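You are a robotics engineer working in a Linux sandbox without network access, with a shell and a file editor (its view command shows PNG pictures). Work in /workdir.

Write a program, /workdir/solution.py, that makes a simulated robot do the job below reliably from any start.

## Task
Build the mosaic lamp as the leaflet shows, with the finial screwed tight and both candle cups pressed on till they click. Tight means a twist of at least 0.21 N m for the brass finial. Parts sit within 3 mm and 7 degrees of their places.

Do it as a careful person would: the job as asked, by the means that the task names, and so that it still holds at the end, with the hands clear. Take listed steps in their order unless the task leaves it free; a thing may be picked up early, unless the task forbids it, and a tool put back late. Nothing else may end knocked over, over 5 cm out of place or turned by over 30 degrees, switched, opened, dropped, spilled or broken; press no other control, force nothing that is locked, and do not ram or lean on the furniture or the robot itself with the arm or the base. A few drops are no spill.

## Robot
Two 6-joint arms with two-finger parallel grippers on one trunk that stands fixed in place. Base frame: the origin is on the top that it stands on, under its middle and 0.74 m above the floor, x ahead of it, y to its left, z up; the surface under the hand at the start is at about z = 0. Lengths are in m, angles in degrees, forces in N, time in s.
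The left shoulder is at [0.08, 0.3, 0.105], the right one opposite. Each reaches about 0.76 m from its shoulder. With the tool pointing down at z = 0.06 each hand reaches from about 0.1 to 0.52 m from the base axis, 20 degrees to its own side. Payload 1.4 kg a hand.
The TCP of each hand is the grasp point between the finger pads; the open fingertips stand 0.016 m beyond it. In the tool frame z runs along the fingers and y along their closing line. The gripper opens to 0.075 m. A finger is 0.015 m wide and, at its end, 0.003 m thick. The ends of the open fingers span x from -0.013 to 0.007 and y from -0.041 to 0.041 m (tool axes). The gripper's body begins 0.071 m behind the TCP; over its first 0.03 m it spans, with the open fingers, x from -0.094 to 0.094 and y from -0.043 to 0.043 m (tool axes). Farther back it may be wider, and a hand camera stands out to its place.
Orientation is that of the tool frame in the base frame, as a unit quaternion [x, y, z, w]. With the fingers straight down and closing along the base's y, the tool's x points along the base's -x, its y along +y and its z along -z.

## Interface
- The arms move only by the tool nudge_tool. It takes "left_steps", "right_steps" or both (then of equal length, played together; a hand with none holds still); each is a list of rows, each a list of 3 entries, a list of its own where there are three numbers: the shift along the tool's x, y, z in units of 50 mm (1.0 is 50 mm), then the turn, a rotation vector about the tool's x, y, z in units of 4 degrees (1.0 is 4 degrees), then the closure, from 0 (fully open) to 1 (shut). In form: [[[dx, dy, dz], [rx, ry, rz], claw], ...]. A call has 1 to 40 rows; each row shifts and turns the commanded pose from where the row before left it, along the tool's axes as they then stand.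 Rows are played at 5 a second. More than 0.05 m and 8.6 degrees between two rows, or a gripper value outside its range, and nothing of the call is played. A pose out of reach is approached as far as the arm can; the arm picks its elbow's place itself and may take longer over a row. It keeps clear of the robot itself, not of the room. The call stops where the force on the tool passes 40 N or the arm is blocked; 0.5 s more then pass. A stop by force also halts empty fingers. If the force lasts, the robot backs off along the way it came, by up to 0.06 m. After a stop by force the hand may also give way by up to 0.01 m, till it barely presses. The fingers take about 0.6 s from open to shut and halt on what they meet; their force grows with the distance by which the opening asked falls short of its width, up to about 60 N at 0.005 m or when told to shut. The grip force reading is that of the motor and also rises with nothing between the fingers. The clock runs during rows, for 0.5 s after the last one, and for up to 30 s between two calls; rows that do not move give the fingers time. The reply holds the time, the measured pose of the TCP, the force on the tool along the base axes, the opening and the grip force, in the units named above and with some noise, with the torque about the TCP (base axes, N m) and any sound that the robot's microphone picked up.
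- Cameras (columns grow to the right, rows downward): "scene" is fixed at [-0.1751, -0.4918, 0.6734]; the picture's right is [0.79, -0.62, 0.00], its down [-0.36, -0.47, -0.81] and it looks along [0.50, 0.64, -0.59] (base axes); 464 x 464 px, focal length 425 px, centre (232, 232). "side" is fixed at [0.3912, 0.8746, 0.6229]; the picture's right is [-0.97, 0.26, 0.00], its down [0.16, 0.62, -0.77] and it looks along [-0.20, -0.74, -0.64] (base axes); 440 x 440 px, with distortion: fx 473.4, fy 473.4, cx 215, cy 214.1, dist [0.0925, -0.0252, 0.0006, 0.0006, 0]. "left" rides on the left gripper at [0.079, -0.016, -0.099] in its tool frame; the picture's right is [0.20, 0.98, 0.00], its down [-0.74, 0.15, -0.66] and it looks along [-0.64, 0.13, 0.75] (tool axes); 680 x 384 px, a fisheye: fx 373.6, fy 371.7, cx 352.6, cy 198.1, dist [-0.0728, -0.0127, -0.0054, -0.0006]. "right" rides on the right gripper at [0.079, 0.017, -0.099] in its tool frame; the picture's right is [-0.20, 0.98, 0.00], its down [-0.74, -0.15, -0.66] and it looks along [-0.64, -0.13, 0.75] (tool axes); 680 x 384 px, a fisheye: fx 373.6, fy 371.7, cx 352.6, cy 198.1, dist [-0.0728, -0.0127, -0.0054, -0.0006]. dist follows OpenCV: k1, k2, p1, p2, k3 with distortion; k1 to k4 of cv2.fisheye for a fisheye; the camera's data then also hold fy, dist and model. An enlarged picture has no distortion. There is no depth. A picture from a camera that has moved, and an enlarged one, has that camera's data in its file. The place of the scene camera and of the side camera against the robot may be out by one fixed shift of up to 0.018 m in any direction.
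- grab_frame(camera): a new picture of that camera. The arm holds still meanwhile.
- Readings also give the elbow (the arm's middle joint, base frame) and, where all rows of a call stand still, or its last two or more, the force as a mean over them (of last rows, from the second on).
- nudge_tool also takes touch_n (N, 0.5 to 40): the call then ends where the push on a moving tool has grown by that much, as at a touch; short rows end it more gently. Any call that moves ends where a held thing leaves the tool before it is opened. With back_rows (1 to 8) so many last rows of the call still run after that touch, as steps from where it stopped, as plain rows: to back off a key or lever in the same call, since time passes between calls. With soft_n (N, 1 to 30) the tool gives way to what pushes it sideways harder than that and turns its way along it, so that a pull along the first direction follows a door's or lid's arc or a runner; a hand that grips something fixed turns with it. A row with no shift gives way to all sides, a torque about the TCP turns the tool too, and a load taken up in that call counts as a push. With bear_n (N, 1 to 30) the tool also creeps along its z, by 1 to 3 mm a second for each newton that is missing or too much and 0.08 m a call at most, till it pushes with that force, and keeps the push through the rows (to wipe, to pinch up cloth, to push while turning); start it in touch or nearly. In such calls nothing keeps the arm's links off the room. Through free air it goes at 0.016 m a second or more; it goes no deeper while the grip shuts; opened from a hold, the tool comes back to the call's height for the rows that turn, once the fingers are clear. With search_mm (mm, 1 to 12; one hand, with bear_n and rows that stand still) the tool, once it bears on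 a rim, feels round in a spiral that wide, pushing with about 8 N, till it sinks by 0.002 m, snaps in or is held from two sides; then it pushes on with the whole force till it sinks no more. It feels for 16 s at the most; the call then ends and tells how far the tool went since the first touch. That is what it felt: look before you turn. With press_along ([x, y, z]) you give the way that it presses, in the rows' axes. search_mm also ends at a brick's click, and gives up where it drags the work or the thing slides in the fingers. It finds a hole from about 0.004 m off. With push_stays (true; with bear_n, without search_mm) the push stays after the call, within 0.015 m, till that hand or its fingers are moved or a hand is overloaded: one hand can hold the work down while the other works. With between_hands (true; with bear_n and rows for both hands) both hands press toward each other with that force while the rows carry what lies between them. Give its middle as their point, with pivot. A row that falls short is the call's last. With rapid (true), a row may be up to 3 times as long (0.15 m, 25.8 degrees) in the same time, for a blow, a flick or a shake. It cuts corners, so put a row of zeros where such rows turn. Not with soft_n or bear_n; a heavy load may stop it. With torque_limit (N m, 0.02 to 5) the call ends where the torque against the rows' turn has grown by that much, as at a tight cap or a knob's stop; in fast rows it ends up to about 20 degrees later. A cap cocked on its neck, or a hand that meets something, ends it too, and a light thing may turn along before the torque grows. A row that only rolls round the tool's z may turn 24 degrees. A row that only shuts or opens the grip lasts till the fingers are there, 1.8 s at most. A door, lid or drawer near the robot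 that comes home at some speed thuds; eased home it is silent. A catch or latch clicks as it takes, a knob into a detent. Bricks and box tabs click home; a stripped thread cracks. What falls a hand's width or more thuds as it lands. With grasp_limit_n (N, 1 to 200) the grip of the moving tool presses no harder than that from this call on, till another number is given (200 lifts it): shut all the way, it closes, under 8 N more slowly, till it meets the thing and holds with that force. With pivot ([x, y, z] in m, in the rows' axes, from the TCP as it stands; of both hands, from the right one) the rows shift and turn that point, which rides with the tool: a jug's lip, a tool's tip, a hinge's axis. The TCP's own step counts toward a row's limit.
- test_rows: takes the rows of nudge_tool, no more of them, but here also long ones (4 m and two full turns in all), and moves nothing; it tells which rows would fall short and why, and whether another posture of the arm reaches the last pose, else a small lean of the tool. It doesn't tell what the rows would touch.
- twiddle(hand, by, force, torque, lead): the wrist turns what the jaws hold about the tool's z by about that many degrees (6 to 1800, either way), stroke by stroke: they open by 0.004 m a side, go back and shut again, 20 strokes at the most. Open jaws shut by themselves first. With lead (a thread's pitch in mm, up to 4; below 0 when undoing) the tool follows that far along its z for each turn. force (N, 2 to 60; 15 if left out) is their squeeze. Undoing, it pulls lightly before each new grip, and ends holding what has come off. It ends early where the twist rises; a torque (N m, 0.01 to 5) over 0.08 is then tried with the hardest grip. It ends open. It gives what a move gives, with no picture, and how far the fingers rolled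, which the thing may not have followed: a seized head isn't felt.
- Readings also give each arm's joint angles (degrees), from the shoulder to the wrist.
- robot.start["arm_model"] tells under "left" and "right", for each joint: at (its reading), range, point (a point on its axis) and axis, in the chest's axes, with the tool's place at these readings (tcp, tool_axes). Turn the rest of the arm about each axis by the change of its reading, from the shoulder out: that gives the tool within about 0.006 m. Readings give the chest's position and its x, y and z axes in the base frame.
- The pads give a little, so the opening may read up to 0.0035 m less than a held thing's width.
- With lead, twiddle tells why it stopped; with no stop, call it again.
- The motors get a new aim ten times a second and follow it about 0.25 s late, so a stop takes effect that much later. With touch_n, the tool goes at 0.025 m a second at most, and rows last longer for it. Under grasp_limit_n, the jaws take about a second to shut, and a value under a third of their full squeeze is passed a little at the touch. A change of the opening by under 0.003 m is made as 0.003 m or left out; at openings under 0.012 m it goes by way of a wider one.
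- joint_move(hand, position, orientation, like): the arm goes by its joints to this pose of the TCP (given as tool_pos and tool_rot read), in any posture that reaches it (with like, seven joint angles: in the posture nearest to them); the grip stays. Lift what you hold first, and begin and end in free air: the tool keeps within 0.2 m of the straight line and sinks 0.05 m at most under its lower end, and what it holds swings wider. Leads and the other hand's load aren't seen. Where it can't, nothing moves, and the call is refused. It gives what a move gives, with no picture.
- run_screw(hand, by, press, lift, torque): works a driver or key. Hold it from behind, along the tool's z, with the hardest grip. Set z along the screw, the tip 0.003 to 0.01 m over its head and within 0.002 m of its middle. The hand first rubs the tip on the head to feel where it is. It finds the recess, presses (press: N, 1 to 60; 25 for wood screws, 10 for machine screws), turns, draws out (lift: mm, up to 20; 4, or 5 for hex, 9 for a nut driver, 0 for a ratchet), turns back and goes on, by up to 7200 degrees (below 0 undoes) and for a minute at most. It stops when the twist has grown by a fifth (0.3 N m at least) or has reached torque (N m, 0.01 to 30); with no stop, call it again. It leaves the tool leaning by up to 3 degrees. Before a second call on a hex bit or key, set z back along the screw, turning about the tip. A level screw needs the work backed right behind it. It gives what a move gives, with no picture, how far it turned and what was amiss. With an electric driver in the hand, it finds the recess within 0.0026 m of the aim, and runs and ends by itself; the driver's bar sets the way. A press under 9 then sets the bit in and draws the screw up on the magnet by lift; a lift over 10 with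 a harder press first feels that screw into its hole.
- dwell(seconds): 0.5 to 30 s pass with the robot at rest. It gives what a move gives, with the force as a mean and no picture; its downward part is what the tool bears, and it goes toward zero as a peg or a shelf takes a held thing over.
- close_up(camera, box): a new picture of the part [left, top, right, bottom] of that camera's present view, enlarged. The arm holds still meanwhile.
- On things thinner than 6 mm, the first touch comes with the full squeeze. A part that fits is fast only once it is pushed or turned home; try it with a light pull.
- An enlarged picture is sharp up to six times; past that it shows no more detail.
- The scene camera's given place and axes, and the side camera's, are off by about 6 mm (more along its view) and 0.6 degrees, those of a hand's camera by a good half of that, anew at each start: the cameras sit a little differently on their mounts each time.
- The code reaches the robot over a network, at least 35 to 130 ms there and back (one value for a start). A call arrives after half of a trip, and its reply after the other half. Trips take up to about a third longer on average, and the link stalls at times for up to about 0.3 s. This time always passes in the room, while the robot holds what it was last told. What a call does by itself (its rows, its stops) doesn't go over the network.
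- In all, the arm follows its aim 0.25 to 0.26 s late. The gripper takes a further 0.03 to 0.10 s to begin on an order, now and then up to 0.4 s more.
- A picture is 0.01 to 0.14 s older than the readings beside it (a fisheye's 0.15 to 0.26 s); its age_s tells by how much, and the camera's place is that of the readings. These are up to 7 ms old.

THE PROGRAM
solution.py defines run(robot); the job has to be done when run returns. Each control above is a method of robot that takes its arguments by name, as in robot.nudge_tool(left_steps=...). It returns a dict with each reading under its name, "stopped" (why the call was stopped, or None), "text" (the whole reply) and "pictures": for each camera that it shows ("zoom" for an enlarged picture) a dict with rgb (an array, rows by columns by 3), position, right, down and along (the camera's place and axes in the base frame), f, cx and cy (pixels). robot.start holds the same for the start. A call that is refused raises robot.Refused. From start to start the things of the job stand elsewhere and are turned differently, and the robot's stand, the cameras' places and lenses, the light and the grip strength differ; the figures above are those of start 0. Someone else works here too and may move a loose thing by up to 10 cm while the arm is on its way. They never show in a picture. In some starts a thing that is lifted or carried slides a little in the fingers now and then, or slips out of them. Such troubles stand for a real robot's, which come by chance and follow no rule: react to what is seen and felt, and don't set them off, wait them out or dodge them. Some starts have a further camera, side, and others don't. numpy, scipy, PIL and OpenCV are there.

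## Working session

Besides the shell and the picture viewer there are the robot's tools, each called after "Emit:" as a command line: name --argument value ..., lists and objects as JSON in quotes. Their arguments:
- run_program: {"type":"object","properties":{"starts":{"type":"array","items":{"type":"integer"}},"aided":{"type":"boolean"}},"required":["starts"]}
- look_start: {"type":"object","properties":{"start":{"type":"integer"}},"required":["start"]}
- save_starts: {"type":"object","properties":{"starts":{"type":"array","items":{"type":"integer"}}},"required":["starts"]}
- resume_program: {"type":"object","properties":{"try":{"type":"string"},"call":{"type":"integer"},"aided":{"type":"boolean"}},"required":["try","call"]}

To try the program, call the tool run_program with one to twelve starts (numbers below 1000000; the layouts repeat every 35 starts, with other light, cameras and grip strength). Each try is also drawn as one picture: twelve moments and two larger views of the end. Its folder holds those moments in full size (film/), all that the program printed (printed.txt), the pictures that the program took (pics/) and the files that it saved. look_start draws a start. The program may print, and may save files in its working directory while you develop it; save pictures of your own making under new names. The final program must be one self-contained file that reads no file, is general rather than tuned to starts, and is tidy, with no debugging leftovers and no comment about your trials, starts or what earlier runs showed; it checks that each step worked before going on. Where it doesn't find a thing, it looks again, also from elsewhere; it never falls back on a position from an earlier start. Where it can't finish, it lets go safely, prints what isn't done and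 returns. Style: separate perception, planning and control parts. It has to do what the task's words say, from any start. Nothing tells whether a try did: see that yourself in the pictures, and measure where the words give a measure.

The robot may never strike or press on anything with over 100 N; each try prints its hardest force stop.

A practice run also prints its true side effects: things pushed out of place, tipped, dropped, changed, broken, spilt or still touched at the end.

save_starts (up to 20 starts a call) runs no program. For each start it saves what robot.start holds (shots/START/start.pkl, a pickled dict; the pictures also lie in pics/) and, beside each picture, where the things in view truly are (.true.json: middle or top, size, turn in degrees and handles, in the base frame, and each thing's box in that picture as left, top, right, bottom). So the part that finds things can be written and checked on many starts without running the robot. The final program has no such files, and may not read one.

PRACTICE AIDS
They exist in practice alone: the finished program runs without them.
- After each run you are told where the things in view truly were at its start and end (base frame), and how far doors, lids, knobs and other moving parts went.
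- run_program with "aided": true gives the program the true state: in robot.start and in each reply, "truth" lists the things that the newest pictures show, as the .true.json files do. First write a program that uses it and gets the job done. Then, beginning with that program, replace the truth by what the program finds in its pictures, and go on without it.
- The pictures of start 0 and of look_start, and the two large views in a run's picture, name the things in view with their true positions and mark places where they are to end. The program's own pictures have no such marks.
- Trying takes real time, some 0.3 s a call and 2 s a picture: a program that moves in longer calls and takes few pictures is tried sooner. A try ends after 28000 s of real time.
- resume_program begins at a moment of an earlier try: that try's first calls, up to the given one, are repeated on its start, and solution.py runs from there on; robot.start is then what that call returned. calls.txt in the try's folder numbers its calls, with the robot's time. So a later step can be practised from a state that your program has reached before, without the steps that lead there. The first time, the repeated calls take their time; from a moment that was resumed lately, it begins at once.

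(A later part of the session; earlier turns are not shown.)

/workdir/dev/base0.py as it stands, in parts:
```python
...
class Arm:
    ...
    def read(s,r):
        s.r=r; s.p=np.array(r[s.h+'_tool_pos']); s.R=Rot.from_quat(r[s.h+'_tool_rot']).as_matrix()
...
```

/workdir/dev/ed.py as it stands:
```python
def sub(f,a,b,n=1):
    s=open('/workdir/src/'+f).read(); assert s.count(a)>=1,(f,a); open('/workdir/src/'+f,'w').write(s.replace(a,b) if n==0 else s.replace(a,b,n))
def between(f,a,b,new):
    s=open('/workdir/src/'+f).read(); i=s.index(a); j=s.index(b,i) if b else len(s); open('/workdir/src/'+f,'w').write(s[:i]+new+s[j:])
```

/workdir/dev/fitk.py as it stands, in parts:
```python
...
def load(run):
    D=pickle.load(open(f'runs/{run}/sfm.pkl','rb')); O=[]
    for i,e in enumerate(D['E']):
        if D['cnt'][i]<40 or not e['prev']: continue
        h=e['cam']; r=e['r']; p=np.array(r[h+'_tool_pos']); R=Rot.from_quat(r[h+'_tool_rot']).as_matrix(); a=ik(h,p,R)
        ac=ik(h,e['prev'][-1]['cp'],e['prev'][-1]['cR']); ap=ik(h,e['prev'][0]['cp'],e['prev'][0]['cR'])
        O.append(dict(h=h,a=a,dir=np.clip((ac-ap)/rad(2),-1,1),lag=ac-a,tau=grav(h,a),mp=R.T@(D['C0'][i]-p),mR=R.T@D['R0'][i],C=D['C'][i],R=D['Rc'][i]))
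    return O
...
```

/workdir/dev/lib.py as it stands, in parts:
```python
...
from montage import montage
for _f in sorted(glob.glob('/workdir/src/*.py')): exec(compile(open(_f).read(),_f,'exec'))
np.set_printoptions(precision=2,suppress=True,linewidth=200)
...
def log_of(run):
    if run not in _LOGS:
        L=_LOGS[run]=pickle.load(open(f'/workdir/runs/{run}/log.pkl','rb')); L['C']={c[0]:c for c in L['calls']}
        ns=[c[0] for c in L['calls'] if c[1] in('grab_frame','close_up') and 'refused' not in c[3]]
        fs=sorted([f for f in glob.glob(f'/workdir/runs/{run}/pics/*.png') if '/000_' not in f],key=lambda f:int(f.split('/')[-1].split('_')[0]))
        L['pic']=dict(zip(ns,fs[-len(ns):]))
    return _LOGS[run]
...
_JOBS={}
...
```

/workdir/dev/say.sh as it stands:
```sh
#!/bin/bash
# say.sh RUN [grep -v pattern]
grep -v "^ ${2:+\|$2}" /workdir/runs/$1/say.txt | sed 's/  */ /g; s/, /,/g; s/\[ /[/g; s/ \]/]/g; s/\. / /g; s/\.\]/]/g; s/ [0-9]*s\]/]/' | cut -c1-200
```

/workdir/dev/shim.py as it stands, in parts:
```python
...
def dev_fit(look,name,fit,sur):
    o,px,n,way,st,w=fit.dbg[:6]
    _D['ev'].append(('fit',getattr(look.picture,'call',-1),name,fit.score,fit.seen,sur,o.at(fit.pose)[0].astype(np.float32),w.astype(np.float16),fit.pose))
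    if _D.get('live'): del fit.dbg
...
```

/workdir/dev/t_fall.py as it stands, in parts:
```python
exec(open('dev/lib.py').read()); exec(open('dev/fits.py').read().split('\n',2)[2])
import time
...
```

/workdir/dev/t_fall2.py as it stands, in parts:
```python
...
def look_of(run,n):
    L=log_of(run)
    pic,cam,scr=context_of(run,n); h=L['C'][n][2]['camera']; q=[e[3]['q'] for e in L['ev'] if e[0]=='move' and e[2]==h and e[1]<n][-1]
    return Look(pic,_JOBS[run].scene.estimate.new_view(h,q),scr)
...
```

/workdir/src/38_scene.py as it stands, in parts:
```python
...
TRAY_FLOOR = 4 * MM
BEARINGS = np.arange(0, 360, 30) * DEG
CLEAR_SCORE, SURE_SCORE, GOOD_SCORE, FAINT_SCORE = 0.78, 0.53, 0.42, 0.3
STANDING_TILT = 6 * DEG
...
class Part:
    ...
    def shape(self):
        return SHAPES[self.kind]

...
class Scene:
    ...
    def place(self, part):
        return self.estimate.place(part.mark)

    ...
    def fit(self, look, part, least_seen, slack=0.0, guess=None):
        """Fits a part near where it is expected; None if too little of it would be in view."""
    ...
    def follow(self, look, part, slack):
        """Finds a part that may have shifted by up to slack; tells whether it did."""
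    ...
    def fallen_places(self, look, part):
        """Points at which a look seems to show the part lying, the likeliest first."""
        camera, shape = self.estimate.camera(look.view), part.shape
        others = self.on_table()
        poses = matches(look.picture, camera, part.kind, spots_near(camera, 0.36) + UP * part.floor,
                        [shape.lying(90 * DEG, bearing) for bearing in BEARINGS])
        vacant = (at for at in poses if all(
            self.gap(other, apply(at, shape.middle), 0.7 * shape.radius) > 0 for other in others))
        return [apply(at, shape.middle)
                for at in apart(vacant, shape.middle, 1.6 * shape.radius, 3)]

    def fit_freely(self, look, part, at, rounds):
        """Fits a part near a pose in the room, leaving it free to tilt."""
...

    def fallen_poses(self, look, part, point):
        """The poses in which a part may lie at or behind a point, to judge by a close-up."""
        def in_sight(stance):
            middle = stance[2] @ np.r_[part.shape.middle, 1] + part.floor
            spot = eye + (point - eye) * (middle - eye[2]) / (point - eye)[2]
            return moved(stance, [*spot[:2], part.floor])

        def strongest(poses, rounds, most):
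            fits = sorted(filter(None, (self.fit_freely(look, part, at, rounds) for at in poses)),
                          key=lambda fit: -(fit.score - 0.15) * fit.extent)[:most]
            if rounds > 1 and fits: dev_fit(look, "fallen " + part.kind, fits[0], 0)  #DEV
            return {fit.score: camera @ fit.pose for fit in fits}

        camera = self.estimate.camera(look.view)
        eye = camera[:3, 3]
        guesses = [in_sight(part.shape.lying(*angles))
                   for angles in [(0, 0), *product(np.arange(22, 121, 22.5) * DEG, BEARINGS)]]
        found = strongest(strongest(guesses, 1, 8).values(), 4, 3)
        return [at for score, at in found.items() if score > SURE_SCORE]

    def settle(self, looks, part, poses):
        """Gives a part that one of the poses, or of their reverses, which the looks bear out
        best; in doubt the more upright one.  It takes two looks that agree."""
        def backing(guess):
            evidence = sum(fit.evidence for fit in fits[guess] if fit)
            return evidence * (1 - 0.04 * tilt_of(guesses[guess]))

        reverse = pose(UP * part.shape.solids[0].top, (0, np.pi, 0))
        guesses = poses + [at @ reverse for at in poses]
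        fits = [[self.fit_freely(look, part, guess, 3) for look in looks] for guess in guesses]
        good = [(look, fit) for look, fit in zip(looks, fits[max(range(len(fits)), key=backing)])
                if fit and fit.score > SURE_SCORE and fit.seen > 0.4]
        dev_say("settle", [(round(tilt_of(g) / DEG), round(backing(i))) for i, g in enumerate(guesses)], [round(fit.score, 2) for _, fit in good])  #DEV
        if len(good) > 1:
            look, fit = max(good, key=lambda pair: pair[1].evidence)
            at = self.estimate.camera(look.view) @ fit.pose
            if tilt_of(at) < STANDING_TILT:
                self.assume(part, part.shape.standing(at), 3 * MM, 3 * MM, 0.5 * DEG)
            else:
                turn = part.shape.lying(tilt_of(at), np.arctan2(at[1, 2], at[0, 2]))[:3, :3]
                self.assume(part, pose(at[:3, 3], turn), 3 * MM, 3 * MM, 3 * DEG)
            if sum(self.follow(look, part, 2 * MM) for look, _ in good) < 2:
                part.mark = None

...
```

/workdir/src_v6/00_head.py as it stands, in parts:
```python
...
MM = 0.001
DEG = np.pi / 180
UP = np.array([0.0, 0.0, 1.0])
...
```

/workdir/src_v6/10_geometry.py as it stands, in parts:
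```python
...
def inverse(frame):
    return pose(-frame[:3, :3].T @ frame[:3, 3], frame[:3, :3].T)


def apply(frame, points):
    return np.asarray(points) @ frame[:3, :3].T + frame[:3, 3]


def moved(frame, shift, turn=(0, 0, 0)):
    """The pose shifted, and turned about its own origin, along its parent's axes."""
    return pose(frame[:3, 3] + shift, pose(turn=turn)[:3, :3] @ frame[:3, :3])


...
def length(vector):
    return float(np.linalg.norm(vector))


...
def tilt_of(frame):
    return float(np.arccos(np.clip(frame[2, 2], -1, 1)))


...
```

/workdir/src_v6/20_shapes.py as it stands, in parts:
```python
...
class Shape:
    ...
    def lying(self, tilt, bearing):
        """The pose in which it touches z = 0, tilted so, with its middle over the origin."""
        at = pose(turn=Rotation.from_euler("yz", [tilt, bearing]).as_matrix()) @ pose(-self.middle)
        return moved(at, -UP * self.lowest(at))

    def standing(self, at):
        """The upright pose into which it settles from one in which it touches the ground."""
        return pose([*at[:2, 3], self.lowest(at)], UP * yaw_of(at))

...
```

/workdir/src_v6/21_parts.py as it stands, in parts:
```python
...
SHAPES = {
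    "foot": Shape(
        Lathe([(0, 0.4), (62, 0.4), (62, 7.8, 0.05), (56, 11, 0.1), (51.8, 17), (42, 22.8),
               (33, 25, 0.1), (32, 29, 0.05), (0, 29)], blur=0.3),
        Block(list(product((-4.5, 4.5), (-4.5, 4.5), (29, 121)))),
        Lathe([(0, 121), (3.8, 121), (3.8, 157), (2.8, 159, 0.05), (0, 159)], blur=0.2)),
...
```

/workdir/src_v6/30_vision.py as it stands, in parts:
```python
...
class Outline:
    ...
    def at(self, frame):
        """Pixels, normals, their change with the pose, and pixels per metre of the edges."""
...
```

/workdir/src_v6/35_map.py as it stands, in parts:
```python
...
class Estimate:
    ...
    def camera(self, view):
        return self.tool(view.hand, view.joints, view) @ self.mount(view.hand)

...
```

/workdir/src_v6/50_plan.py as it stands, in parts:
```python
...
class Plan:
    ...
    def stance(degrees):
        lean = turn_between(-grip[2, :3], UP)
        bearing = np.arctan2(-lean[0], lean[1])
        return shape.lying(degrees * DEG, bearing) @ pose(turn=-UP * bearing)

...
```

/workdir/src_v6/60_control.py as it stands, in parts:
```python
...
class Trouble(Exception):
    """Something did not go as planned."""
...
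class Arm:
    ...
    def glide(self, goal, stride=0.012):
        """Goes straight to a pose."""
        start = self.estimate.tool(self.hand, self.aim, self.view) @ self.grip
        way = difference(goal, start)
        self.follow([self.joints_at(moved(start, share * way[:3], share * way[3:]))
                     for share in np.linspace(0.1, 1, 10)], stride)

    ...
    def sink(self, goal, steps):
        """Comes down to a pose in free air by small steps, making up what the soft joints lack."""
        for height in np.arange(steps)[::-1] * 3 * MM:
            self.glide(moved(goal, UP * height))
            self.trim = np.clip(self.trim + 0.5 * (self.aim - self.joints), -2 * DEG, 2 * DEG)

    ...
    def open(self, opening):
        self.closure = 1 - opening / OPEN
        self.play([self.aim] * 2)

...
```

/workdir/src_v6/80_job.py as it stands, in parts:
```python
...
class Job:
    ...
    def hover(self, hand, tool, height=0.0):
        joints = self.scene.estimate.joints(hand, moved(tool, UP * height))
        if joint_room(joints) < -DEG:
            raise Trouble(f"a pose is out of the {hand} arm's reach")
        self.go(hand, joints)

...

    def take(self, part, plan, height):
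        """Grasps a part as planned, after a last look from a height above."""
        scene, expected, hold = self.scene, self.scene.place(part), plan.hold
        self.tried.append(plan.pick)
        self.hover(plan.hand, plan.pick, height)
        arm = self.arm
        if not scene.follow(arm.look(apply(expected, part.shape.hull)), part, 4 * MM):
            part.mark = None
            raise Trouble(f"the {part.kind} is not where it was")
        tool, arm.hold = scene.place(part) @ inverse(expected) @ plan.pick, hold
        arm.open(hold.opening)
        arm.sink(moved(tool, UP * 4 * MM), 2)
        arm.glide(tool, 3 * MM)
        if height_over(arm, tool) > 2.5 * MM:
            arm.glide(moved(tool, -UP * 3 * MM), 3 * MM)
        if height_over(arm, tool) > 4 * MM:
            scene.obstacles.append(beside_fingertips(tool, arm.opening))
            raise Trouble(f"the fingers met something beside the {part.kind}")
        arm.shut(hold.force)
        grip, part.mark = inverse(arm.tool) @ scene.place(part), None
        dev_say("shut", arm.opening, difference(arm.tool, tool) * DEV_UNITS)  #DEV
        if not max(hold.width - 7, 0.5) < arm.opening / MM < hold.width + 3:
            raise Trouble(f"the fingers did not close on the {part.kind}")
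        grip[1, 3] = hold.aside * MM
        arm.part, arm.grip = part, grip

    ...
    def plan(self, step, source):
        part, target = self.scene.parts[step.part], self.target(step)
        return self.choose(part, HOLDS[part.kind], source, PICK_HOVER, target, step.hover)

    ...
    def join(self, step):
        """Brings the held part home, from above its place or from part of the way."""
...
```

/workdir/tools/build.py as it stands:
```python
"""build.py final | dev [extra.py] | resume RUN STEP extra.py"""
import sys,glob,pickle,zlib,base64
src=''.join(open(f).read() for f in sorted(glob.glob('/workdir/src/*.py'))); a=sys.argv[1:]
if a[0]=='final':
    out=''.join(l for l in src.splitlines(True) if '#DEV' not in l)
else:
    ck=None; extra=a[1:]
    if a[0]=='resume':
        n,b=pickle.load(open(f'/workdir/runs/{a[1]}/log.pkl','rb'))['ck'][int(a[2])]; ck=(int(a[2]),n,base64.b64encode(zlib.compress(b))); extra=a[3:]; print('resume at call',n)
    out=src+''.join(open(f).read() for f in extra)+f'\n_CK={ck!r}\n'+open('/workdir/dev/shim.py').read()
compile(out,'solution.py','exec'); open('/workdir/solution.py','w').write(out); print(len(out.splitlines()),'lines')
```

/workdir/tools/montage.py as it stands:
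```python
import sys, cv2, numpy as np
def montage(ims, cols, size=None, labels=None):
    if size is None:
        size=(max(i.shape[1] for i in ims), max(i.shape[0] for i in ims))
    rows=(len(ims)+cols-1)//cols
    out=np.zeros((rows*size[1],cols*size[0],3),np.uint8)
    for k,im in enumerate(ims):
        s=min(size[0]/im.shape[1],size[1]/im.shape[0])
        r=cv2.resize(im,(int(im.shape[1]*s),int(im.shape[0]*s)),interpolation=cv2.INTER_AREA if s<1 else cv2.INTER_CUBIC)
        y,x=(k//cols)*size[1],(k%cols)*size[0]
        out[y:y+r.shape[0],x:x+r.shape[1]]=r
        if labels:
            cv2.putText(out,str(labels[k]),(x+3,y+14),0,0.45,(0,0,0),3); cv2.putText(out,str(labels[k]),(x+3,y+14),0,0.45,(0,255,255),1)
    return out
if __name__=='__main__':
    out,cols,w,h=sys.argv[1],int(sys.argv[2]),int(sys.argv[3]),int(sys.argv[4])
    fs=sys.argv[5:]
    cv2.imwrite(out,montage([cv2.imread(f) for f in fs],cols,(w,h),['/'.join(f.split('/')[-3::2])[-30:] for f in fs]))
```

```bash
cd /workdir && sed 's#/workdir/src/#/workdir/src_v6/#' dev/lib.py > /tmp/lib6.py && sed "s#open('dev/lib.py')#open('/tmp/lib6.py')#" dev/t_fall.py > /tmp/t6.py && python3 /tmp/t6.py 016_start24 | grep -v "^      "; grep DATA runs/016_start24/say.txt | cut -c1-140
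```

```text
finial 90 3.4s 0.78 119/94[-7 -1  1]
finial 95 3.6s 0.73 116/97[-6  1 -2]
finial 99 3.6s 0.81 120/95[-7  4  3]
  -> 118/95[-5  1  0] true tilt 119 1.9s
blue bead 133 2.3s 0.43
blue bead 138 3.0s 0.71 108/103[-7  1  1]
blue bead 142 1.7s 0.55 130/63[-1  5 -1]
  -> 72/-77[-7  1  1] true tilt 72 1.5s
candle 172 5.3s 0.78 91/130[-2  6 -2] 88/-51[1 1 0]
candle 176 5.9s 0.75 91/130[-2  5 -2] 91/130[-2  5 -2] 87/-49[2 1 0]
candle 180 4.2s 0.71 91/130[-3  5  0] 89/-50[0 0 1]
  -> 91/130[-2  6 -1] true tilt 90 4.2s
shade 200 3.2s 0.54 91/144[-2  1 -1]
shade 204 3.7s 0.81 90/142[-2  1  0]
shade 208 3.0s 0.43
  -> 90/142[-2  2 -1] true tilt 90 1.8s
[90 152s] DATA 6 89 90 0.204 0.142 0.015 76 119
[95 162s] DATA 6 94 95 0.204 0.142 0.015 76 119
[99 165s] DATA 6 98 99 0.204 0.142 0.015 76 119
[133 235s] DATA 2 132 133 0.191 0.249 0.023 5 72
[138 246s] DATA 2 137 138 0.191 0.249 0.023 5 72
[142 250s] DATA 2 141 142 0.191 0.249 0.023 5 72
[172 300s] DATA 10 171 172 0.262 -0.373 0.022 40 90
[176 304s] DATA 10 175 176 0.262 -0.373 0.022 40 90
[180 309s] DATA 10 179 180 0.262 -0.373 0.022 40 90
[200 344s] DATA 11 199 200 0.305 -0.226 0.032 51 90
[204 348s] DATA 11 203 204 0.305 -0.226 0.032 51 90
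[208 354s] DATA 11 207 208 0.305 -0.226 0.032 51 90
```

View /tmp/a.png

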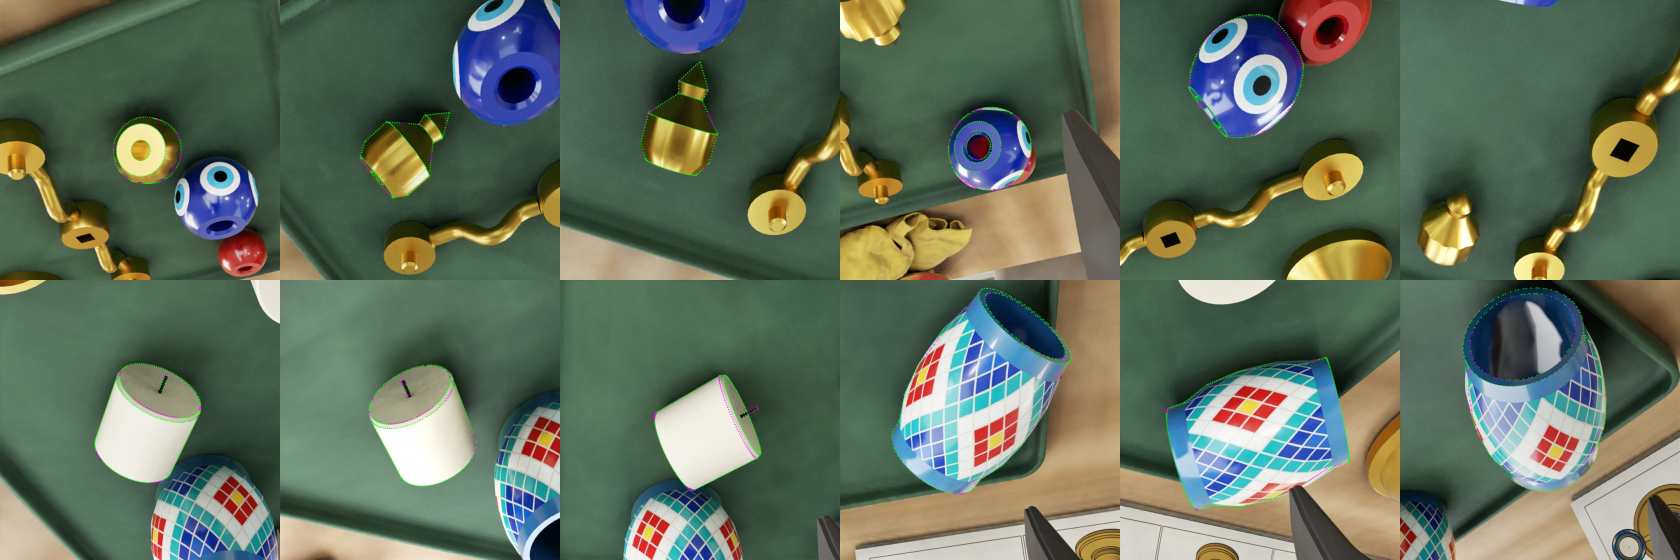

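```bash
cd /workdir && cat > dev/t_fall3.py <<'E'
exec(open('dev/t_fall2.py').read())
def rests(shape):
    c=shape.solids[0].corners; eq=ConvexHull(np.vstack([c,c*[-1,1]])).equations
    t=np.sort([np.arccos(np.clip(-e[1],-1,1))/DEG for e in eq if e[0]>.3]); out=[]
    for a in t:
        if not out or a-out[-1]>12: out.append(a)
    return np.array(out)
CASES=[]
run='016_start24'; L=log_of(run); TR={6:(118,95),2:(72,-77),10:(91,130),11:(90,142)}
for s in [e[2].split() for e in L['ev'] if e[0]=='say' and 'DATA' in e[2]]:
    n=int(s[5])
    if n==142: continue
    look=look_of(run,n); sc=_JOBS[run].scene; part=sc.parts[int(s[3])]; part.mark=None; c=np.array(s[6:9],float)
    P=sc.fallen_places(look_of(run,int(s[4])),part); p=min(P+[c+.012],key=lambda p:length(p-c)); CASES.append((sc,look,part,p,TR[int(s[3])],n))
run='023_start32'
for w,n in((476,478),(476,479),(485,486),(490,491)):
    look=look_of(run,n); sc=_JOBS[run].scene; part=sc.parts[8]; part.mark=None; c=np.array([.18,-.335,.023])
    P=sc.fallen_places(look_of(run,w),part); p=min(P+[c+.012],key=lambda p:length(p-c)); CASES.append((sc,look,part,p,(44,-137),n))
def err(at,tr,part):
    ax=SHAPES['cup'].lying(tr[0]*DEG,tr[1]*DEG)[:3,2]; d=at[:3,2]@ax
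    return np.arccos(np.clip(abs(d) if part.kind in('blue bead','candle') else d,-1,1))/DEG
print({k:rests(s).round() for k,s in SHAPES.items()})
for sc,look,part,point,tr,n in CASES:
    cam=sc.estimate.camera(look.view); eye=cam[:3,3]
    def in_sight(stance):
        middle = stance[2] @ np.r_[part.shape.middle, 1] + part.floor
        spot = eye + (point - eye) * (middle - eye[2]) / (point - eye)[2]
        return moved(stance, [*spot[:2], part.floor])
    out=[]
    for name,T,B in(('30',np.arange(30,121,30),30),('15',np.arange(30,121,15),30),('rest',rests(part.shape),15)):
        t=time.time(); F=[f for f in(sc.fit_freely(look,part,in_sight(part.shape.lying(a*DEG,b*DEG)),1) for a in T for b in range(0,360,B)) if f]
        o=name
        for key in(lambda f:-f.score,lambda f:-(f.score-.15)*f.extent,lambda f:-f.score*f.extent**.3):
            G=[g for g in(sc.fit_freely(look,part,cam@f.pose,4) for f in sorted(F,key=key)[:8]) if g]
            ok=[i for i,g in enumerate(G) if err(cam@g.pose,tr,part)<8 and g.score>SURE_SCORE]
            o+=' %s'%('%d(%d)'%(ok[0],len(ok)) if ok else ' -  ')
        out.append(o)
    print(part.kind[:4],n,' | '.join(out),flush=True)
E
timeout 560 python3 dev/t_fall3.py
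```

```text
{'foot': array([ 90., 138.]), 'bell': array([ 90., 123.]), 'blue bead': array([ 40.,  55.,  71.,  86., 102., 117., 132.]), 'collar': array([ 34.,  90., 146.]), 'bracket': array([81., 99.]), 'red bead': array([ 43.,  57.,  72.,  86., 101., 115., 130.]), 'finial': array([ 59.,  90., 121.]), 'cup': array([42., 86.]), 'candle': array([ 90., 117.]), 'shade': array([78., 98.])}
fini 90 30 0(1) 0(1) 0(1) | 15 0(2) 0(2) 0(2) | rest 0(3) 0(3) 0(3)
fini 95 30 0(1) 0(2) 0(1) | 15 0(2) 0(3) 0(2) | rest 0(3) 0(4) 0(3)
fini 99 30 0(1) 0(1) 0(1) | 15 0(1) 0(1) 0(1) | rest 0(1) 0(1) 0(1)
blue 133 30  -    -    -   | 15  -    -    -   | rest  -    -    -  
blue 138 30 6(2)  -    -   | 15 0(4) 0(2) 0(4) | rest 0(5) 0(2) 0(3)
cand 172 30 0(2) 0(2) 0(2) | 15 0(5) 0(5) 0(5) | rest 0(5) 0(5) 0(5)
cand 176 30 0(3) 0(3) 0(3) | 15 0(4) 0(4) 0(4) | rest 0(5) 0(5) 0(5)
cand 180 30 3(2) 3(2) 3(2) | 15 6(1) 7(1) 7(1) | rest 0(4) 0(4) 0(4)
shad 200 30 0(1) 0(1) 0(1) | 15 0(1) 0(1) 0(1) | rest 4(2) 4(2) 4(2)
shad 204 30 0(1) 0(1) 0(1) | 15 0(1) 0(1) 0(1) | rest 0(2) 1(1) 0(2)
shad 208 30  -    -    -   | 15  -    -    -   | rest  -    -    -  
cup 478 30 4(1) 0(2) 2(2) | 15 5(1) 1(3) 3(2) | rest 0(3) 0(3) 0(3)
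cup 479 30 4(1) 0(1) 2(1) | 15 6(1) 1(2) 3(2) | rest 0(2) 0(4) 0(4)
cup 486 30  -    -    -   | 15 6(1) 1(1) 4(1) | rest 0(2) 0(2) 0(2)
cup 491 30  -    -    -   | 15  -    -    -   | rest  -    -    -  
```

```bash
cd /workdir && python3 - <<'E'
exec(open('dev/ed.py').read())
between('38_scene.py','    def fallen_poses(self, look, part, point):','    def settle(self','''    def fallen_poses(self, look, part, point):
        """The poses in which a part may lie in line with a point, to judge by a close-up."""
        def in_line(stance):
            drop = apply(stance, shape.middle)[2] + part.floor - point[2]
            return moved(stance, [*(point + sight * drop / sight[2])[:2], part.floor])

        def strongest(poses, rounds, most):
            fits = sorted(filter(None, (self.fit_freely(look, part, at, rounds) for at in poses)),
                          key=lambda fit: -fit.score)[:most]
            if rounds > 1 and fits: dev_fit(look, "fallen " + part.kind, fits[0], 0)  #DEV
            return {fit.score: camera @ fit.pose for fit in fits}

        camera, shape = self.estimate.camera(look.view), part.shape
        sight = point - camera[:3, 3]
        guesses = map(in_line, [np.eye(4), *shape.fallen(15 * DEG)])
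        found = strongest(strongest(guesses, 1, 8).values(), 4, 3)
        return [at for score, at in found.items() if score > SURE_SCORE]

''')
sub('20_shapes.py','''    def standing(self, at):''','''    def fallen(self, step):
        """The poses in which its core may rest when it has tipped, at each step of bearing."""
        corners, tilts = self.solids[0].corners, [0.0]
        sides = ConvexHull(np.vstack([corners, corners * [-1, 1]])).equations
        for tilt in sorted(np.arccos(-sides[sides[:, 0] > 0.6, 1])):
            if tilt > tilts[-1] + 18 * DEG:
                tilts.append(tilt)
        return [self.lying(*angles) for angles in product(tilts[1:], np.arange(0, 2 * np.pi, step))]

    def standing(self, at):''')
sub('38_scene.py','''                        [shape.lying(90 * DEG, bearing) for bearing in BEARINGS])''','''                        shape.fallen(30 * DEG))''')
sub('38_scene.py','BEARINGS = np.arange(0, 360, 30) * DEG\n','')
sub('38_scene.py','(1 - 0.04 * tilt_of(guesses[guess]))','(1 - 0.1 * tilt_of(guesses[guess]))')
E
grep -n BEARINGS src/*; python3 dev/t_fall2.py; python3 dev/t_fall.py 016_start24
```

```text
[(476, 'grab_frame'), (477, 'close_up'), (478, 'close_up'), (479, 'close_up'), (485, 'grab_frame'), (486, 'close_up'), (490, 'grab_frame'), (491, 'close_up')]
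places [array([ 179., -339.,   21.]), array([ 283., -557.,   31.]), array([ 257., -139.,   21.])]
cup 478 3.0s 0.84 44/-137[ 179 -336   23] 44/-137[ 179 -336   23] 44/-137[ 179 -336   23]
cup 479 3.0s 0.84 44/-137[ 179 -336   23] 44/-137[ 179 -336   23]
cup 486 2.6s 0.73 44/-137[ 181 -334   24] 44/-137[ 181 -334   24]
cup 491 2.8s 0.76 44/-137[ 180 -335   24] 44/-137[ 180 -335   24]
[0 0s] settle [(44, 668), (44, 671), (44, 670), (44, 668), (44, 670), (44, 670), (44, 667), (44, 670), (44, 665), (136, 39), (136, 66), (136, 53), (136, 73), (136, 54), (136, -5), (136, -9), (136, 68), (136, 71)] [0.84, 0.84, 0.73, 0.76]
  -> 44/-137[ 180 -335   23]
candle 457 1.9s 0.74 0/-59[291 -52  22]
candle 463 2.0s 0.70 0/166[289 -53  21]
candle 468 2.0s 0.75 0/-48[290 -53  22]
candle 473 1.8s 0.73 0/145[289 -52  21]
[0 0s] settle [(0, 406), (0, 405), (0, 408), (0, 405), (180, 327), (180, 328), (180, 328), (180, 327)] [0.74, 0.7, 0.75, 0.74]
  -> 0/-130[290 -52  22]
finial 90 6.5s 0.79 119/94[-7 -1  1] 119/94[-7 -1  1] 119/94[-7 -1  1]
finial 95 7.7s 0.73 116/97[-6  1 -2] 116/97[-6  1 -2] 116/97[-6  1 -2]
finial 99 6.6s 0.81 120/95[-7  4  3] 120/95[-7  4  3]
      119/94[-7 -1  1] ['0.79 78', '0.73 86', '0.80 81']
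      61/-86[-7 -1  1] ['0.56 28', '0.34 -12', '0.33 -15']
      116/97[-6  1 -2] ['0.78 78', '0.73 87', '0.81 82']
      64/-83[-6  1 -2] ['0.50 17', '0.33 -14', '0.33 -19']
      120/95[-7  4  3] ['0.78 78', '0.73 87', '0.81 82']
      60/-85[-7  4  3] ['0.49 16', '0.34 -13', '0.32 -16']
  -> 118/95[-5  1  0] true tilt 119 5.3s
blue bead 133 5.7s 0.23
blue bead 138 7.8s 0.73 108/103[-7  1  1] 108/103[-7  1  1] 72/-77[-7  1  1]
blue bead 142 4.5s 0.58 139/59[-3  5  0]
      108/103[-7  1  1] ['0.74 109', '0.73 83', '0.95 11']
      72/-77[-7  1  1] ['0.74 109', '0.72 82', '0.94 11']
      139/59[-3  5  0] ['0.45 18', '0.34 -20', '0.55 4']
      41/-121[-3  5  0] ['0.45 17', '0.34 -20', '0.56 5']
  -> 72/-77[-7  1  1] true tilt 72 2.8s
candle 172 7.8s 0.80 91/130[-2  6 -2] 91/130[-2  6 -2] 90/-50[1 1 0]
candle 176 10.1s 0.75 91/130[-2  5 -2] 91/130[-2  5 -2] 91/130[-2  5 -2]
candle 180 6.6s 0.72 91/130[-3  5  0] 91/130[-3  5  0] 89/-50[0 0 1]
      91/130[-2  6 -2] ['0.76 108', '0.73 100', '0.71 94']
      89/-50[ 2  1 -2] ['0.76 98', '0.62 60', '0.63 66']
      91/130[-2  5 -2] ['0.79 119', '0.75 107', '0.72 95']
      89/-50[ 2  0 -2] ['0.77 99', '0.62 60', '0.63 66']
      91/130[-3  5  0] ['0.75 108', '0.72 98', '0.72 95']
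      89/-50[1 0 0] ['0.76 98', '0.72 86', '0.64 68']
  -> 91/130[-2  6 -1] true tilt 90 5.9s
shade 200 4.4s 0.80 90/142[-2  2  0] 91/144[-2  1 -1]
shade 204 5.1s 0.81 90/142[-2  1  0]
shade 208 4.0s 0.50
      90/142[-2  2  0] ['0.79 192', '0.81 113', '0.73 162']
      90/-38[-2  2  0] ['0.50 49', '0.69 81', '0.48 39']
  -> 90/142[-2  2 -1] true tilt 90 2.4s
```

```bash
cd /workdir && python3 - <<'E'
exec(open('dev/ed.py').read())
between('80_job.py','    def take(self, part, plan, height):','        arm.sink(moved(tool, UP * 4 * MM), 2)','''    def sight(self, part):
        """A part's pose, after a look has shown that it is still where it was."""
        if not self.scene.follow(self.arm.look(apply(self.scene.place(part), part.shape.hull)),
                                 part, 4 * MM):
            part.mark = None
            raise Trouble(f"the {part.kind} is not where it was")
        return self.scene.place(part)

    def take(self, part, plan, height):
        """Grasps a part as planned, after a look from a height and one from just above it."""
        scene, hold, grasp = self.scene, plan.hold, inverse(self.scene.place(part)) @ plan.pick
        self.tried.append(plan.pick)
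        self.hover(plan.hand, plan.pick, height)
        arm = self.arm
        tool, arm.hold = self.sight(part) @ grasp, hold
        arm.open(hold.opening)
        just_above = part.shape.height + (5 - hold.tips) * MM
        if just_above < height - 0.01:
            arm.glide(moved(tool, UP * just_above))
            tool = self.sight(part) @ grasp
''')
sub('80_job.py','scene, hold, grasp = self.scene, plan.hold, inverse(self.scene.place(part)) @ plan.pick','scene, hold, on_part = self.scene, plan.hold, inverse(self.scene.place(part)) @ plan.pick')
sub('80_job.py','self.sight(part) @ grasp','self.sight(part) @ on_part',0)
E
cat dev/shim.py dev/x_old.py dev/x_go.py; sed -n 465,480p runs/023_start32/calls.txt | cut -c1-150; python3 -c "
import pickle; print({k:v[0] for k,v in pickle.load(open('runs/023_start32/log.pkl','rb'))['ck'].items()})"
```

```text
# ---------------- dev shim ----------------
import pickle as _pk, io as _io, time as _time, traceback as _tb, zlib as _zl, base64 as _b64
DEV_UNITS=np.array([1e3,1e3,1e3,57.3,57.3,57.3]); _D=dict(calls=[],ev=[],n=0,t=0.,ck={},quiet=True)
np.set_printoptions(precision=1,suppress=True,linewidth=200)
def dev_say(*a):
    s=f"[{_D['n']} {_D['t']:.0f}s] "+' '.join(f'{x:.4g}' if isinstance(x,float) else str(x) for x in a); _D['ev'].append(('say',_D['n'],s))
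    if not _D['quiet']: print(s)
def dev_fit(look,name,fit,sur):
    o,px,n,way,st,w=fit.dbg[:6]
    _D['ev'].append(('fit',getattr(look.picture,'call',-1),name,fit.score,fit.seen,sur,o.at(fit.pose)[0].astype(np.float32),w.astype(np.float16),fit.pose))
    if _D.get('live'): del fit.dbg
def dev_move(arm,reply):
    _D['ev'].append(('move',_D['n'],arm.hand,dict(cmd=arm.command,aim=arm.aim,q=arm.joints,trim=arm.trim,tool=arm.tool,grip=arm.grip,goal=arm.estimate.tool(arm.hand,arm.aim,arm.view))))
def dev_truth(kind,near):
    key={'blue bead':'blue eye','candle':'votive','shade':'mosaic shade'}.get(kind,kind)
    T=[t for t in (_D['calls'][-1][3].get('truth') or []) if key in t['name']]
    if not T: return ''
    t=min(T,key=lambda t:length(np.array(t['centre'])-near[:3,3])); return [round(t['centre'][0]*1e3),round(t['centre'][1]*1e3),round(t['foot_top_z'][0]*1e3),round(t['yaw']),t['tilt']]
def dev_scene(job):
    sc=job.scene; est=sc.estimate
    dev_say('scene',*[f"{p.kind}:{(sc.place(p)[:3,3]/MM) if p.mark else None}" for p in sc.parts],'yaws',*[yaw_of(sc.place(p))/DEG for p in sc.known() if p.shape.turn_period])
    for h in HANDS:
        x=est.values[est.arms[h]]; dev_say(h,'off',x[:6]/DEG,'base',x[12:15]/MM,x[15:18]/DEG,'mount',x[18:21]/MM)
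class _P(_pk.Pickler):
    def persistent_id(s,o):
        if isinstance(o,type) and globals().get(o.__name__) is o and o.__module__==Job.__module__: return o.__name__
        if isinstance(o,_Log): return '_robot'
class _U(_pk.Unpickler):
    def persistent_load(s,n): return _D['robot'] if n=='_robot' else globals()[n]
def dev_checkpoint(job,step):
    f=_io.BytesIO()
    for a in job.arms.values(): a.lens.rgb=None; a.heard=''; a.frame=None
    est=job.scene.estimate; S=est.spread; est.spread=None; _P(f).dump(job); est.spread=S
    _D['ck'][STEPS.index(step)]=(_D['n'],f.getvalue()); dev_say('== step',STEPS.index(step),KINDS[step.part],'real %.0f'%(_time.time()-_D['t0']))
_Pi=Picture.__init__
def _pinit(s,data): _Pi(s,data); s.call=_D['n']
Picture.__init__=_pinit
_KNOWN=('time','left','right_','right ','chest','every row')
class _Log:
    def __init__(s,r): s._r=r; s.start=r.start; s.Refused=r.Refused; _D['calls'].append((_D['n'],'start',{},s._slim(r.start)))
    def _slim(s,r): return {k:({c:{a:b for a,b in p.items() if a!='rgb'} for c,p in v.items()} if k=='pictures' else v) for k,v in r.items()}
    def __getattr__(s,name):
        def call(**k):
            _D['n']+=1
            try: r=getattr(s._r,name)(**k)
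            except s.Refused as e: _D['calls'].append((_D['n'],name,k,{'refused':str(e)})); dev_say('REFUSED',name,str(e)); raise
            _D['calls'].append((_D['n'],name,k,s._slim(r))); _D['t']=r.get('time',_D['t'])
            odd=[l for l in r['text'].split('\n') if l and not l.startswith(_KNOWN)]
            if odd and name not in('grab_frame','close_up'): dev_say('TEXT',' | '.join(odd)[:260])
            return r
        return call
_run=run
def run(robot):
    _D['t0']=_time.time(); _D['live']=True
    if _CK: _D['n']=_CK[1]
    _D['robot']=R=_Log(robot)
    try:
        if _CK:
            job=_U(_io.BytesIO(_zl.decompress(_b64.b64decode(_CK[2])))).load(); job.scene.estimate.improve(); dev_resume(job,_CK[0])
        else: _run(R)
    except Exception: dev_say('EXC',_tb.format_exc()[-700:])
    _pk.dump({k:_D[k] for k in('calls','ev','ck')},open('log.pkl','wb')); S=[e[2] for e in _D['ev'] if e[0]=='say']; open('say.txt','w').write('\n'.join(S)+'\n'); print(S[-1][-300:],'| real %.0f s'%(_time.time()-_D['t0']))

def dev_patch(job,k):
    sc=job.scene
    for p in sc.parts[:k+1]: p.built_in=True
    for a in job.arms.values(): a.has_moved=True
    job.missed=set(); job.trusted={sc.foot}
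    if not hasattr(sc.estimate,'certain'): sc.estimate.certain=sc.estimate.new_unknowns(np.full(6,1e-6))

def dev_resume(job,k):
    dev_patch(job,k)
    for step in STEPS[k:]:
        dev_checkpoint(job, step)
        job.carry_out(step)
    job.withdraw()
465 971.4 s nudge_tool
466 971.6 s close_up
467 973.5 s nudge_tool
468 975.5 s nudge_tool
469 976.8 s nudge_tool
470 978.3 s nudge_tool
471 981.3 s nudge_tool
472 982.8 s nudge_tool
473 984.9 s nudge_tool
474 986.2 s nudge_tool
475 987.1 s nudge_tool
476 987.2 s grab_frame
477 988.3 s close_up
478 990.0 s close_up
479 993.1 s close_up
480 993.6 s test_rows
{0: 76, 1: 110, 2: 144, 3: 172, 4: 239, 5: 274, 6: 382, 7: 461}
```

```bash
cd /workdir && python3 - <<'E'
import pickle,numpy as np
L=pickle.load(open('runs/023_start32/log.pkl','rb'))
st={}
for e in L['ev']:
    if e[0]=='move' and e[1]<=475: st[e[2]]={k:e[3][k].tolist() for k in('cmd','aim','q','trim')}; last=e[2]
open('dev/x_mid.py','w').write(f'''
def dev_patch(job,k):
    _D['n']=475
    for h,s in {st!r}.items():
        a=job.arms[h]; a.command,a.aim,a.joints,a.trim=(np.array(s[k]) for k in('cmd','aim','q','trim')); a.has_moved=True; a.closure=0.
    job.arm=job.arms[{last!r}]; job.scene.parts[8].mark=None
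''')
E
python3 tools/build.py resume 023_start32 7 dev/x_mid.py dev/x_go.py
```

```text
resume at call 461
2407 lines
```

Emit:
resume_program --try "023_start32" --call 475 --aided true

```text
start 32: the program ran to its end; ended at 1317 s after 206 calls; force stops 0; side effects: none; picture: runs/024_start32/film.png
truly, at the start (base frame, m): brass bell middle [0.335, 0.27, 0.02], turned -90.0 degrees; blue eye bead middle [0.185, 0.19, 0.021], turned -90.0 degrees; brass collar middle [0.335, 0.11, 0.01], turned -90.0 degrees; two-armed bracket middle [0.26, 0.195, 0.016], turned -90.0 degrees; red bead middle [0.185, 0.275, 0.016], turned -90.0 degrees; votive candle middle [0.24, -0.312, 0.02], turned 91.0 degrees; mosaic shade middle [0.33, -0.285, 0.039], turned -92.0 degrees; votive candle middle [0.245, -0.393, 0.02], turned -92.0 degrees; mosaic shade middle [0.327, -0.395, 0.039], turned -92.0 degrees; brass finial middle [0.185, 0.11, 0.024], turned 90.0 degrees; candle cup middle [0.168, -0.28, 0.018], turned 88.0 degrees; candle cup middle [0.165, -0.39, 0.018], turned 88.0 degrees; yellow t-shirt middle [0.335, 0.434, 0.035], its own corners (two of the hem, then the upper outer ends) [[0.356, 0.344, 0.014], [0.369, 0.429, 0.002], [0.407, 0.504, 0.001], [0.245, 0.395, 0.004]], the middle of its top edge [0.294, 0.52, 0.004], 22% lying open; green shade tray middle [0.249, -0.338, 0.007], turned -92.0 degrees; green stem tray middle [0.26, 0.195, 0.007], turned -90.0 degrees; lamp foot middle [0.285, -0.07, 0.08], turned -90.0 degrees
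truly, at the end (base frame, m): brass bell middle [0.284, -0.07, 0.046], turned -169.0 degrees; blue eye bead middle [0.285, -0.07, 0.079], turned 11.0 degrees; brass collar middle [0.285, -0.071, 0.102], turned -100.0 degrees; two-armed bracket middle [0.285, -0.07, 0.12], turned -90.0 degrees; red bead middle [0.285, -0.071, 0.136], turned 49.0 degrees; votive candle middle [0.283, -0.149, 0.153], turned 72.0 degrees; mosaic shade middle [0.284, 0.01, 0.175], turned -61.0 degrees; votive candle middle [0.284, 0.011, 0.153], turned -31.0 degrees; mosaic shade middle [0.283, -0.149, 0.175], turned -6.0 degrees; brass finial middle [0.285, -0.07, 0.167], turned 45.0 degrees; candle cup middle [0.284, -0.15, 0.133], turned -156.0 degrees; candle cup middle [0.285, 0.01, 0.133], turned 25.0 degrees; green shade tray middle [0.249, -0.338, 0.007], turned -92.0 degrees; yellow t-shirt middle [0.335, 0.434, 0.035], its own corners (two of the hem, then the upper outer ends) [[0.356, 0.344, 0.014], [0.369, 0.429, 0.002], [0.407, 0.504, 0.001], [0.245, 0.395, 0.004]], the middle of its top edge [0.294, 0.52, 0.004], 22% lying open; orange napkin middle [0.319, -0.567, 0.018], its own corners [[0.327, -0.548, 0.001], [0.421, -0.593, 0.001], [0.231, -0.557, 0.04], [0.183, -0.553, 0.001]], 22% lying open; green stem tray middle [0.26, 0.195, 0.007], turned -90.0 degrees
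[680 1312s] placed 1 [-0.8 -0.1 -0.1  0.1  0.   0. ] [284, 10, 140, -61, 0] | real 637 s
```

```bash
cd /workdir && dev/say.sh 024_start32 "press\|raw grip\|lowered" | head -42; python3 - <<'E'
import pickle
L=pickle.load(open('/workdir/runs/024_start32/log.pkl','rb'))
S=[e[1] for e in L['ev'] if e[0]=='say' and ' shut ' in e[2]]
for n in S: print(n,[(e[1],e[2],round(e[3],2),round(float(e[4]),2),round(float(e[5]),1)) for e in L['ev'] if e[0]=='fit' and n-10<e[1]<n and e[3]>.5][::2])
E
```

```text
[475] == step 7 cup real 0
[491] settle [(44,469),(44,470),(44,473),(44,474),(44,470),(44,471),(44,474),(44,471),(136,59),(136,58),(136,58),(136,12),(136,14),(136,7),(136,5),(136,8)] [0.84,0.75,0.74]
[491] found cup [180.8 -334.8 22.1] 43.82 [181,-337,-12,67,44]
[499] anyhow cup right 26.6 -20 0.73 0.77
[510] shut 0.0018 [1.2 1.2 0.5 0.3 -0.4 -0.2]
[512] aside [182.8 192 4.1] 0.01803
[523] confirm cup False 0.7433 1.08 [180.7 191.8 7.2]
[540] settle [(0,544),(0,413),(0,411),(0,542),(180,57),(180,49),(180,40),(180,58)] [0.75,0.65,0.69,0.7]
[540] found cup [181.4 190.7 18.8] 0.06275 [184,189,4,4,0]
[541] plan cup left 0 17 0.83 0.78
[553] shut 0.057 [0.1 -0.1 -0.4 0.1 0 -0]
[558] grip [0.2 -0.1 -0.1 0.1 -0.1 -0] opening 0.057
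[558] base True ['finial','bell','bracket','foot'] [0.2 -0 -0] from foot [-0 80.2 118.8]
[562] above [0.7 0.6 0.3 -0.1 -0 -0]
[568] TEXT heard: snap
[574] placed 1 [-0.4 1 0.8 -0.2 0.1 -0] [285,10,120,25,0]
[574] == step 8 candle real 258
[575] plan candle right 0 15 0.83 0.58
[587] shut 0.035 [-0.4 0.8 -0.3 0.2 0.3 0.4]
[592] grip [-0.2 -0.2 1.1 -0 0.4 0] opening 0.035
[592] base True ['finial','collar','blue bead','cup','cup','red bead'] [-0.3 0.4 0.4] from foot [-1.3 -79.8 135.8]
[596] above [-0.5 -0.2 -0.4 -0 -0 0]
[602] placed 1 [-0.1 0.6 -0.4 -0 1 -0] [283,-149,137,72,0]
[602] == step 9 candle real 349
[603] plan candle right 0 20 0.84 0.6
[614] shut 0.035 [0.5 -0.3 -0.6 0 -0 -0.1]
[619] grip [-0.5 -0.1 1 0.1 0.3 -0.1] opening 0.035
[619] base True ['finial','cup'] [-0.1 -0.1 0.1] from foot [-0.2 80.4 134.7]
[623] above [-0.6 -0.2 0.3 0.1 -0.2 -0]
[629] placed 1 [-0.7 0.9 0.3 -0.8 0.6 0] [284,11,137,-31,0]
[629] == step 10 shade real 439
[629] plan shade right 0 20 0.87 0.63
[638] shut 0.0563 [0 -0.6 -2.1 -0 -0.1 -0.2]
[643] grip [0.3 0.4 1 -0.2 -0 0.2] opening 0.0553
[643] base True ['finial','candle','collar','cup','cup','red bead','candle'] [0 -0 0.1] from foot [-1.2 -79.8 140]
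[647] above [-0.4 0 -0 -0.2 0.3 -0]
[655] placed 1 [-0.8 0.2 -0.7 0.1 -0.2 0] [283,-150,140,-6,0]
[655] == step 11 shade real 536
[655] plan shade right 0 25 0.88 0.72
[663] shut 0.056 [-0.1 -0.7 -1.4 0 -0 0.1]
[668] grip [-0.2 0.1 0.5 0 -0.1 -0] opening 0.056
[668] base True ['finial','cup','candle'] [-0 -0 0] from foot [-0.2 80.3 138.8]
510 [(502, 'cup', 0.87, 1.0, 2.8)]
553 [(544, 'cup', 0.71, 1.0, 1.6), (549, 'cup', 0.75, 1.0, 1.4)]
587 [(579, 'candle', 0.77, 1.0, 1.3), (579, 'candle', 0.76, 1.0, 1.3), (583, 'candle', 0.75, 1.0, 1.4), (583, 'candle', 0.75, 1.0, 1.4)]
614 [(606, 'candle', 0.79, 1.0, 1.1), (610, 'candle', 0.77, 1.0, 1.1), (610, 'candle', 0.76, 1.0, 1.1)]
638 [(629, 'candle', 0.7, 0.84, 1.0), (629, 'candle', 0.7, 0.84, 1.0), (629, 'candle', 0.7, 0.84, 1.0), (633, 'shade', 0.81, 1.0, 1.1)]
663 [(655, 'shade', 0.78, 0.88, 1.2), (655, 'shade', 0.77, 0.88, 1.2), (655, 'shade', 0.77, 0.88, 1.2), (655, 'collar', 0.63, 0.3, 0.3), (655, 'bell', 0.91, 0.04, 0.3), (658, 'shade', 0.78, 0.91, 0.7)]
```

```bash
cd /workdir && python3 tools/build.py final && cat > tools/tidy.py <<'E'
import ast,re,collections
s=open('/workdir/solution.py').read(); t=ast.parse(s)
print('long',[i+1 for i,l in enumerate(s.splitlines()) if len(l)>100],'dev',re.findall(r'dev_|DEV|truth|\.dbg|open\(["\']|pickle',s))
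c=collections.Counter(re.findall(r'[A-Za-z_]\w*',s))
names={n.name for n in ast.walk(t) if isinstance(n,(ast.FunctionDef,ast.ClassDef))}|{n.id for n in ast.walk(t) if isinstance(n,ast.Name) and isinstance(n.ctx,ast.Store)}|{a.name for n in ast.walk(t) if isinstance(n,ast.ImportFrom) for a in n.names}|{n.attr for n in ast.walk(t) if isinstance(n,ast.Attribute) and isinstance(n.ctx,ast.Store)}
print('once',[n for n in names if c[n]<2])
loaded={n.attr for n in ast.walk(t) if isinstance(n,ast.Attribute) and isinstance(n.ctx,ast.Load)}
print('attrs never read',{n.attr for n in ast.walk(t) if isinstance(n,ast.Attribute) and isinstance(n.ctx,ast.Store)}-loaded)
for f in ast.walk(t):
    if isinstance(f,ast.FunctionDef):
        st={n.id for n in ast.walk(f) if isinstance(n,ast.Name) and isinstance(n.ctx,ast.Store)}; ld={n.id for n in ast.walk(f) if isinstance(n,ast.Name) and isinstance(n.ctx,ast.Load)}
        if st-ld-{'_'}: print('unused',f.name,st-ld)
E
python3 tools/tidy.py
```

```text
2286 lines
long [] dev []
once ['run']
attrs never read set()
```

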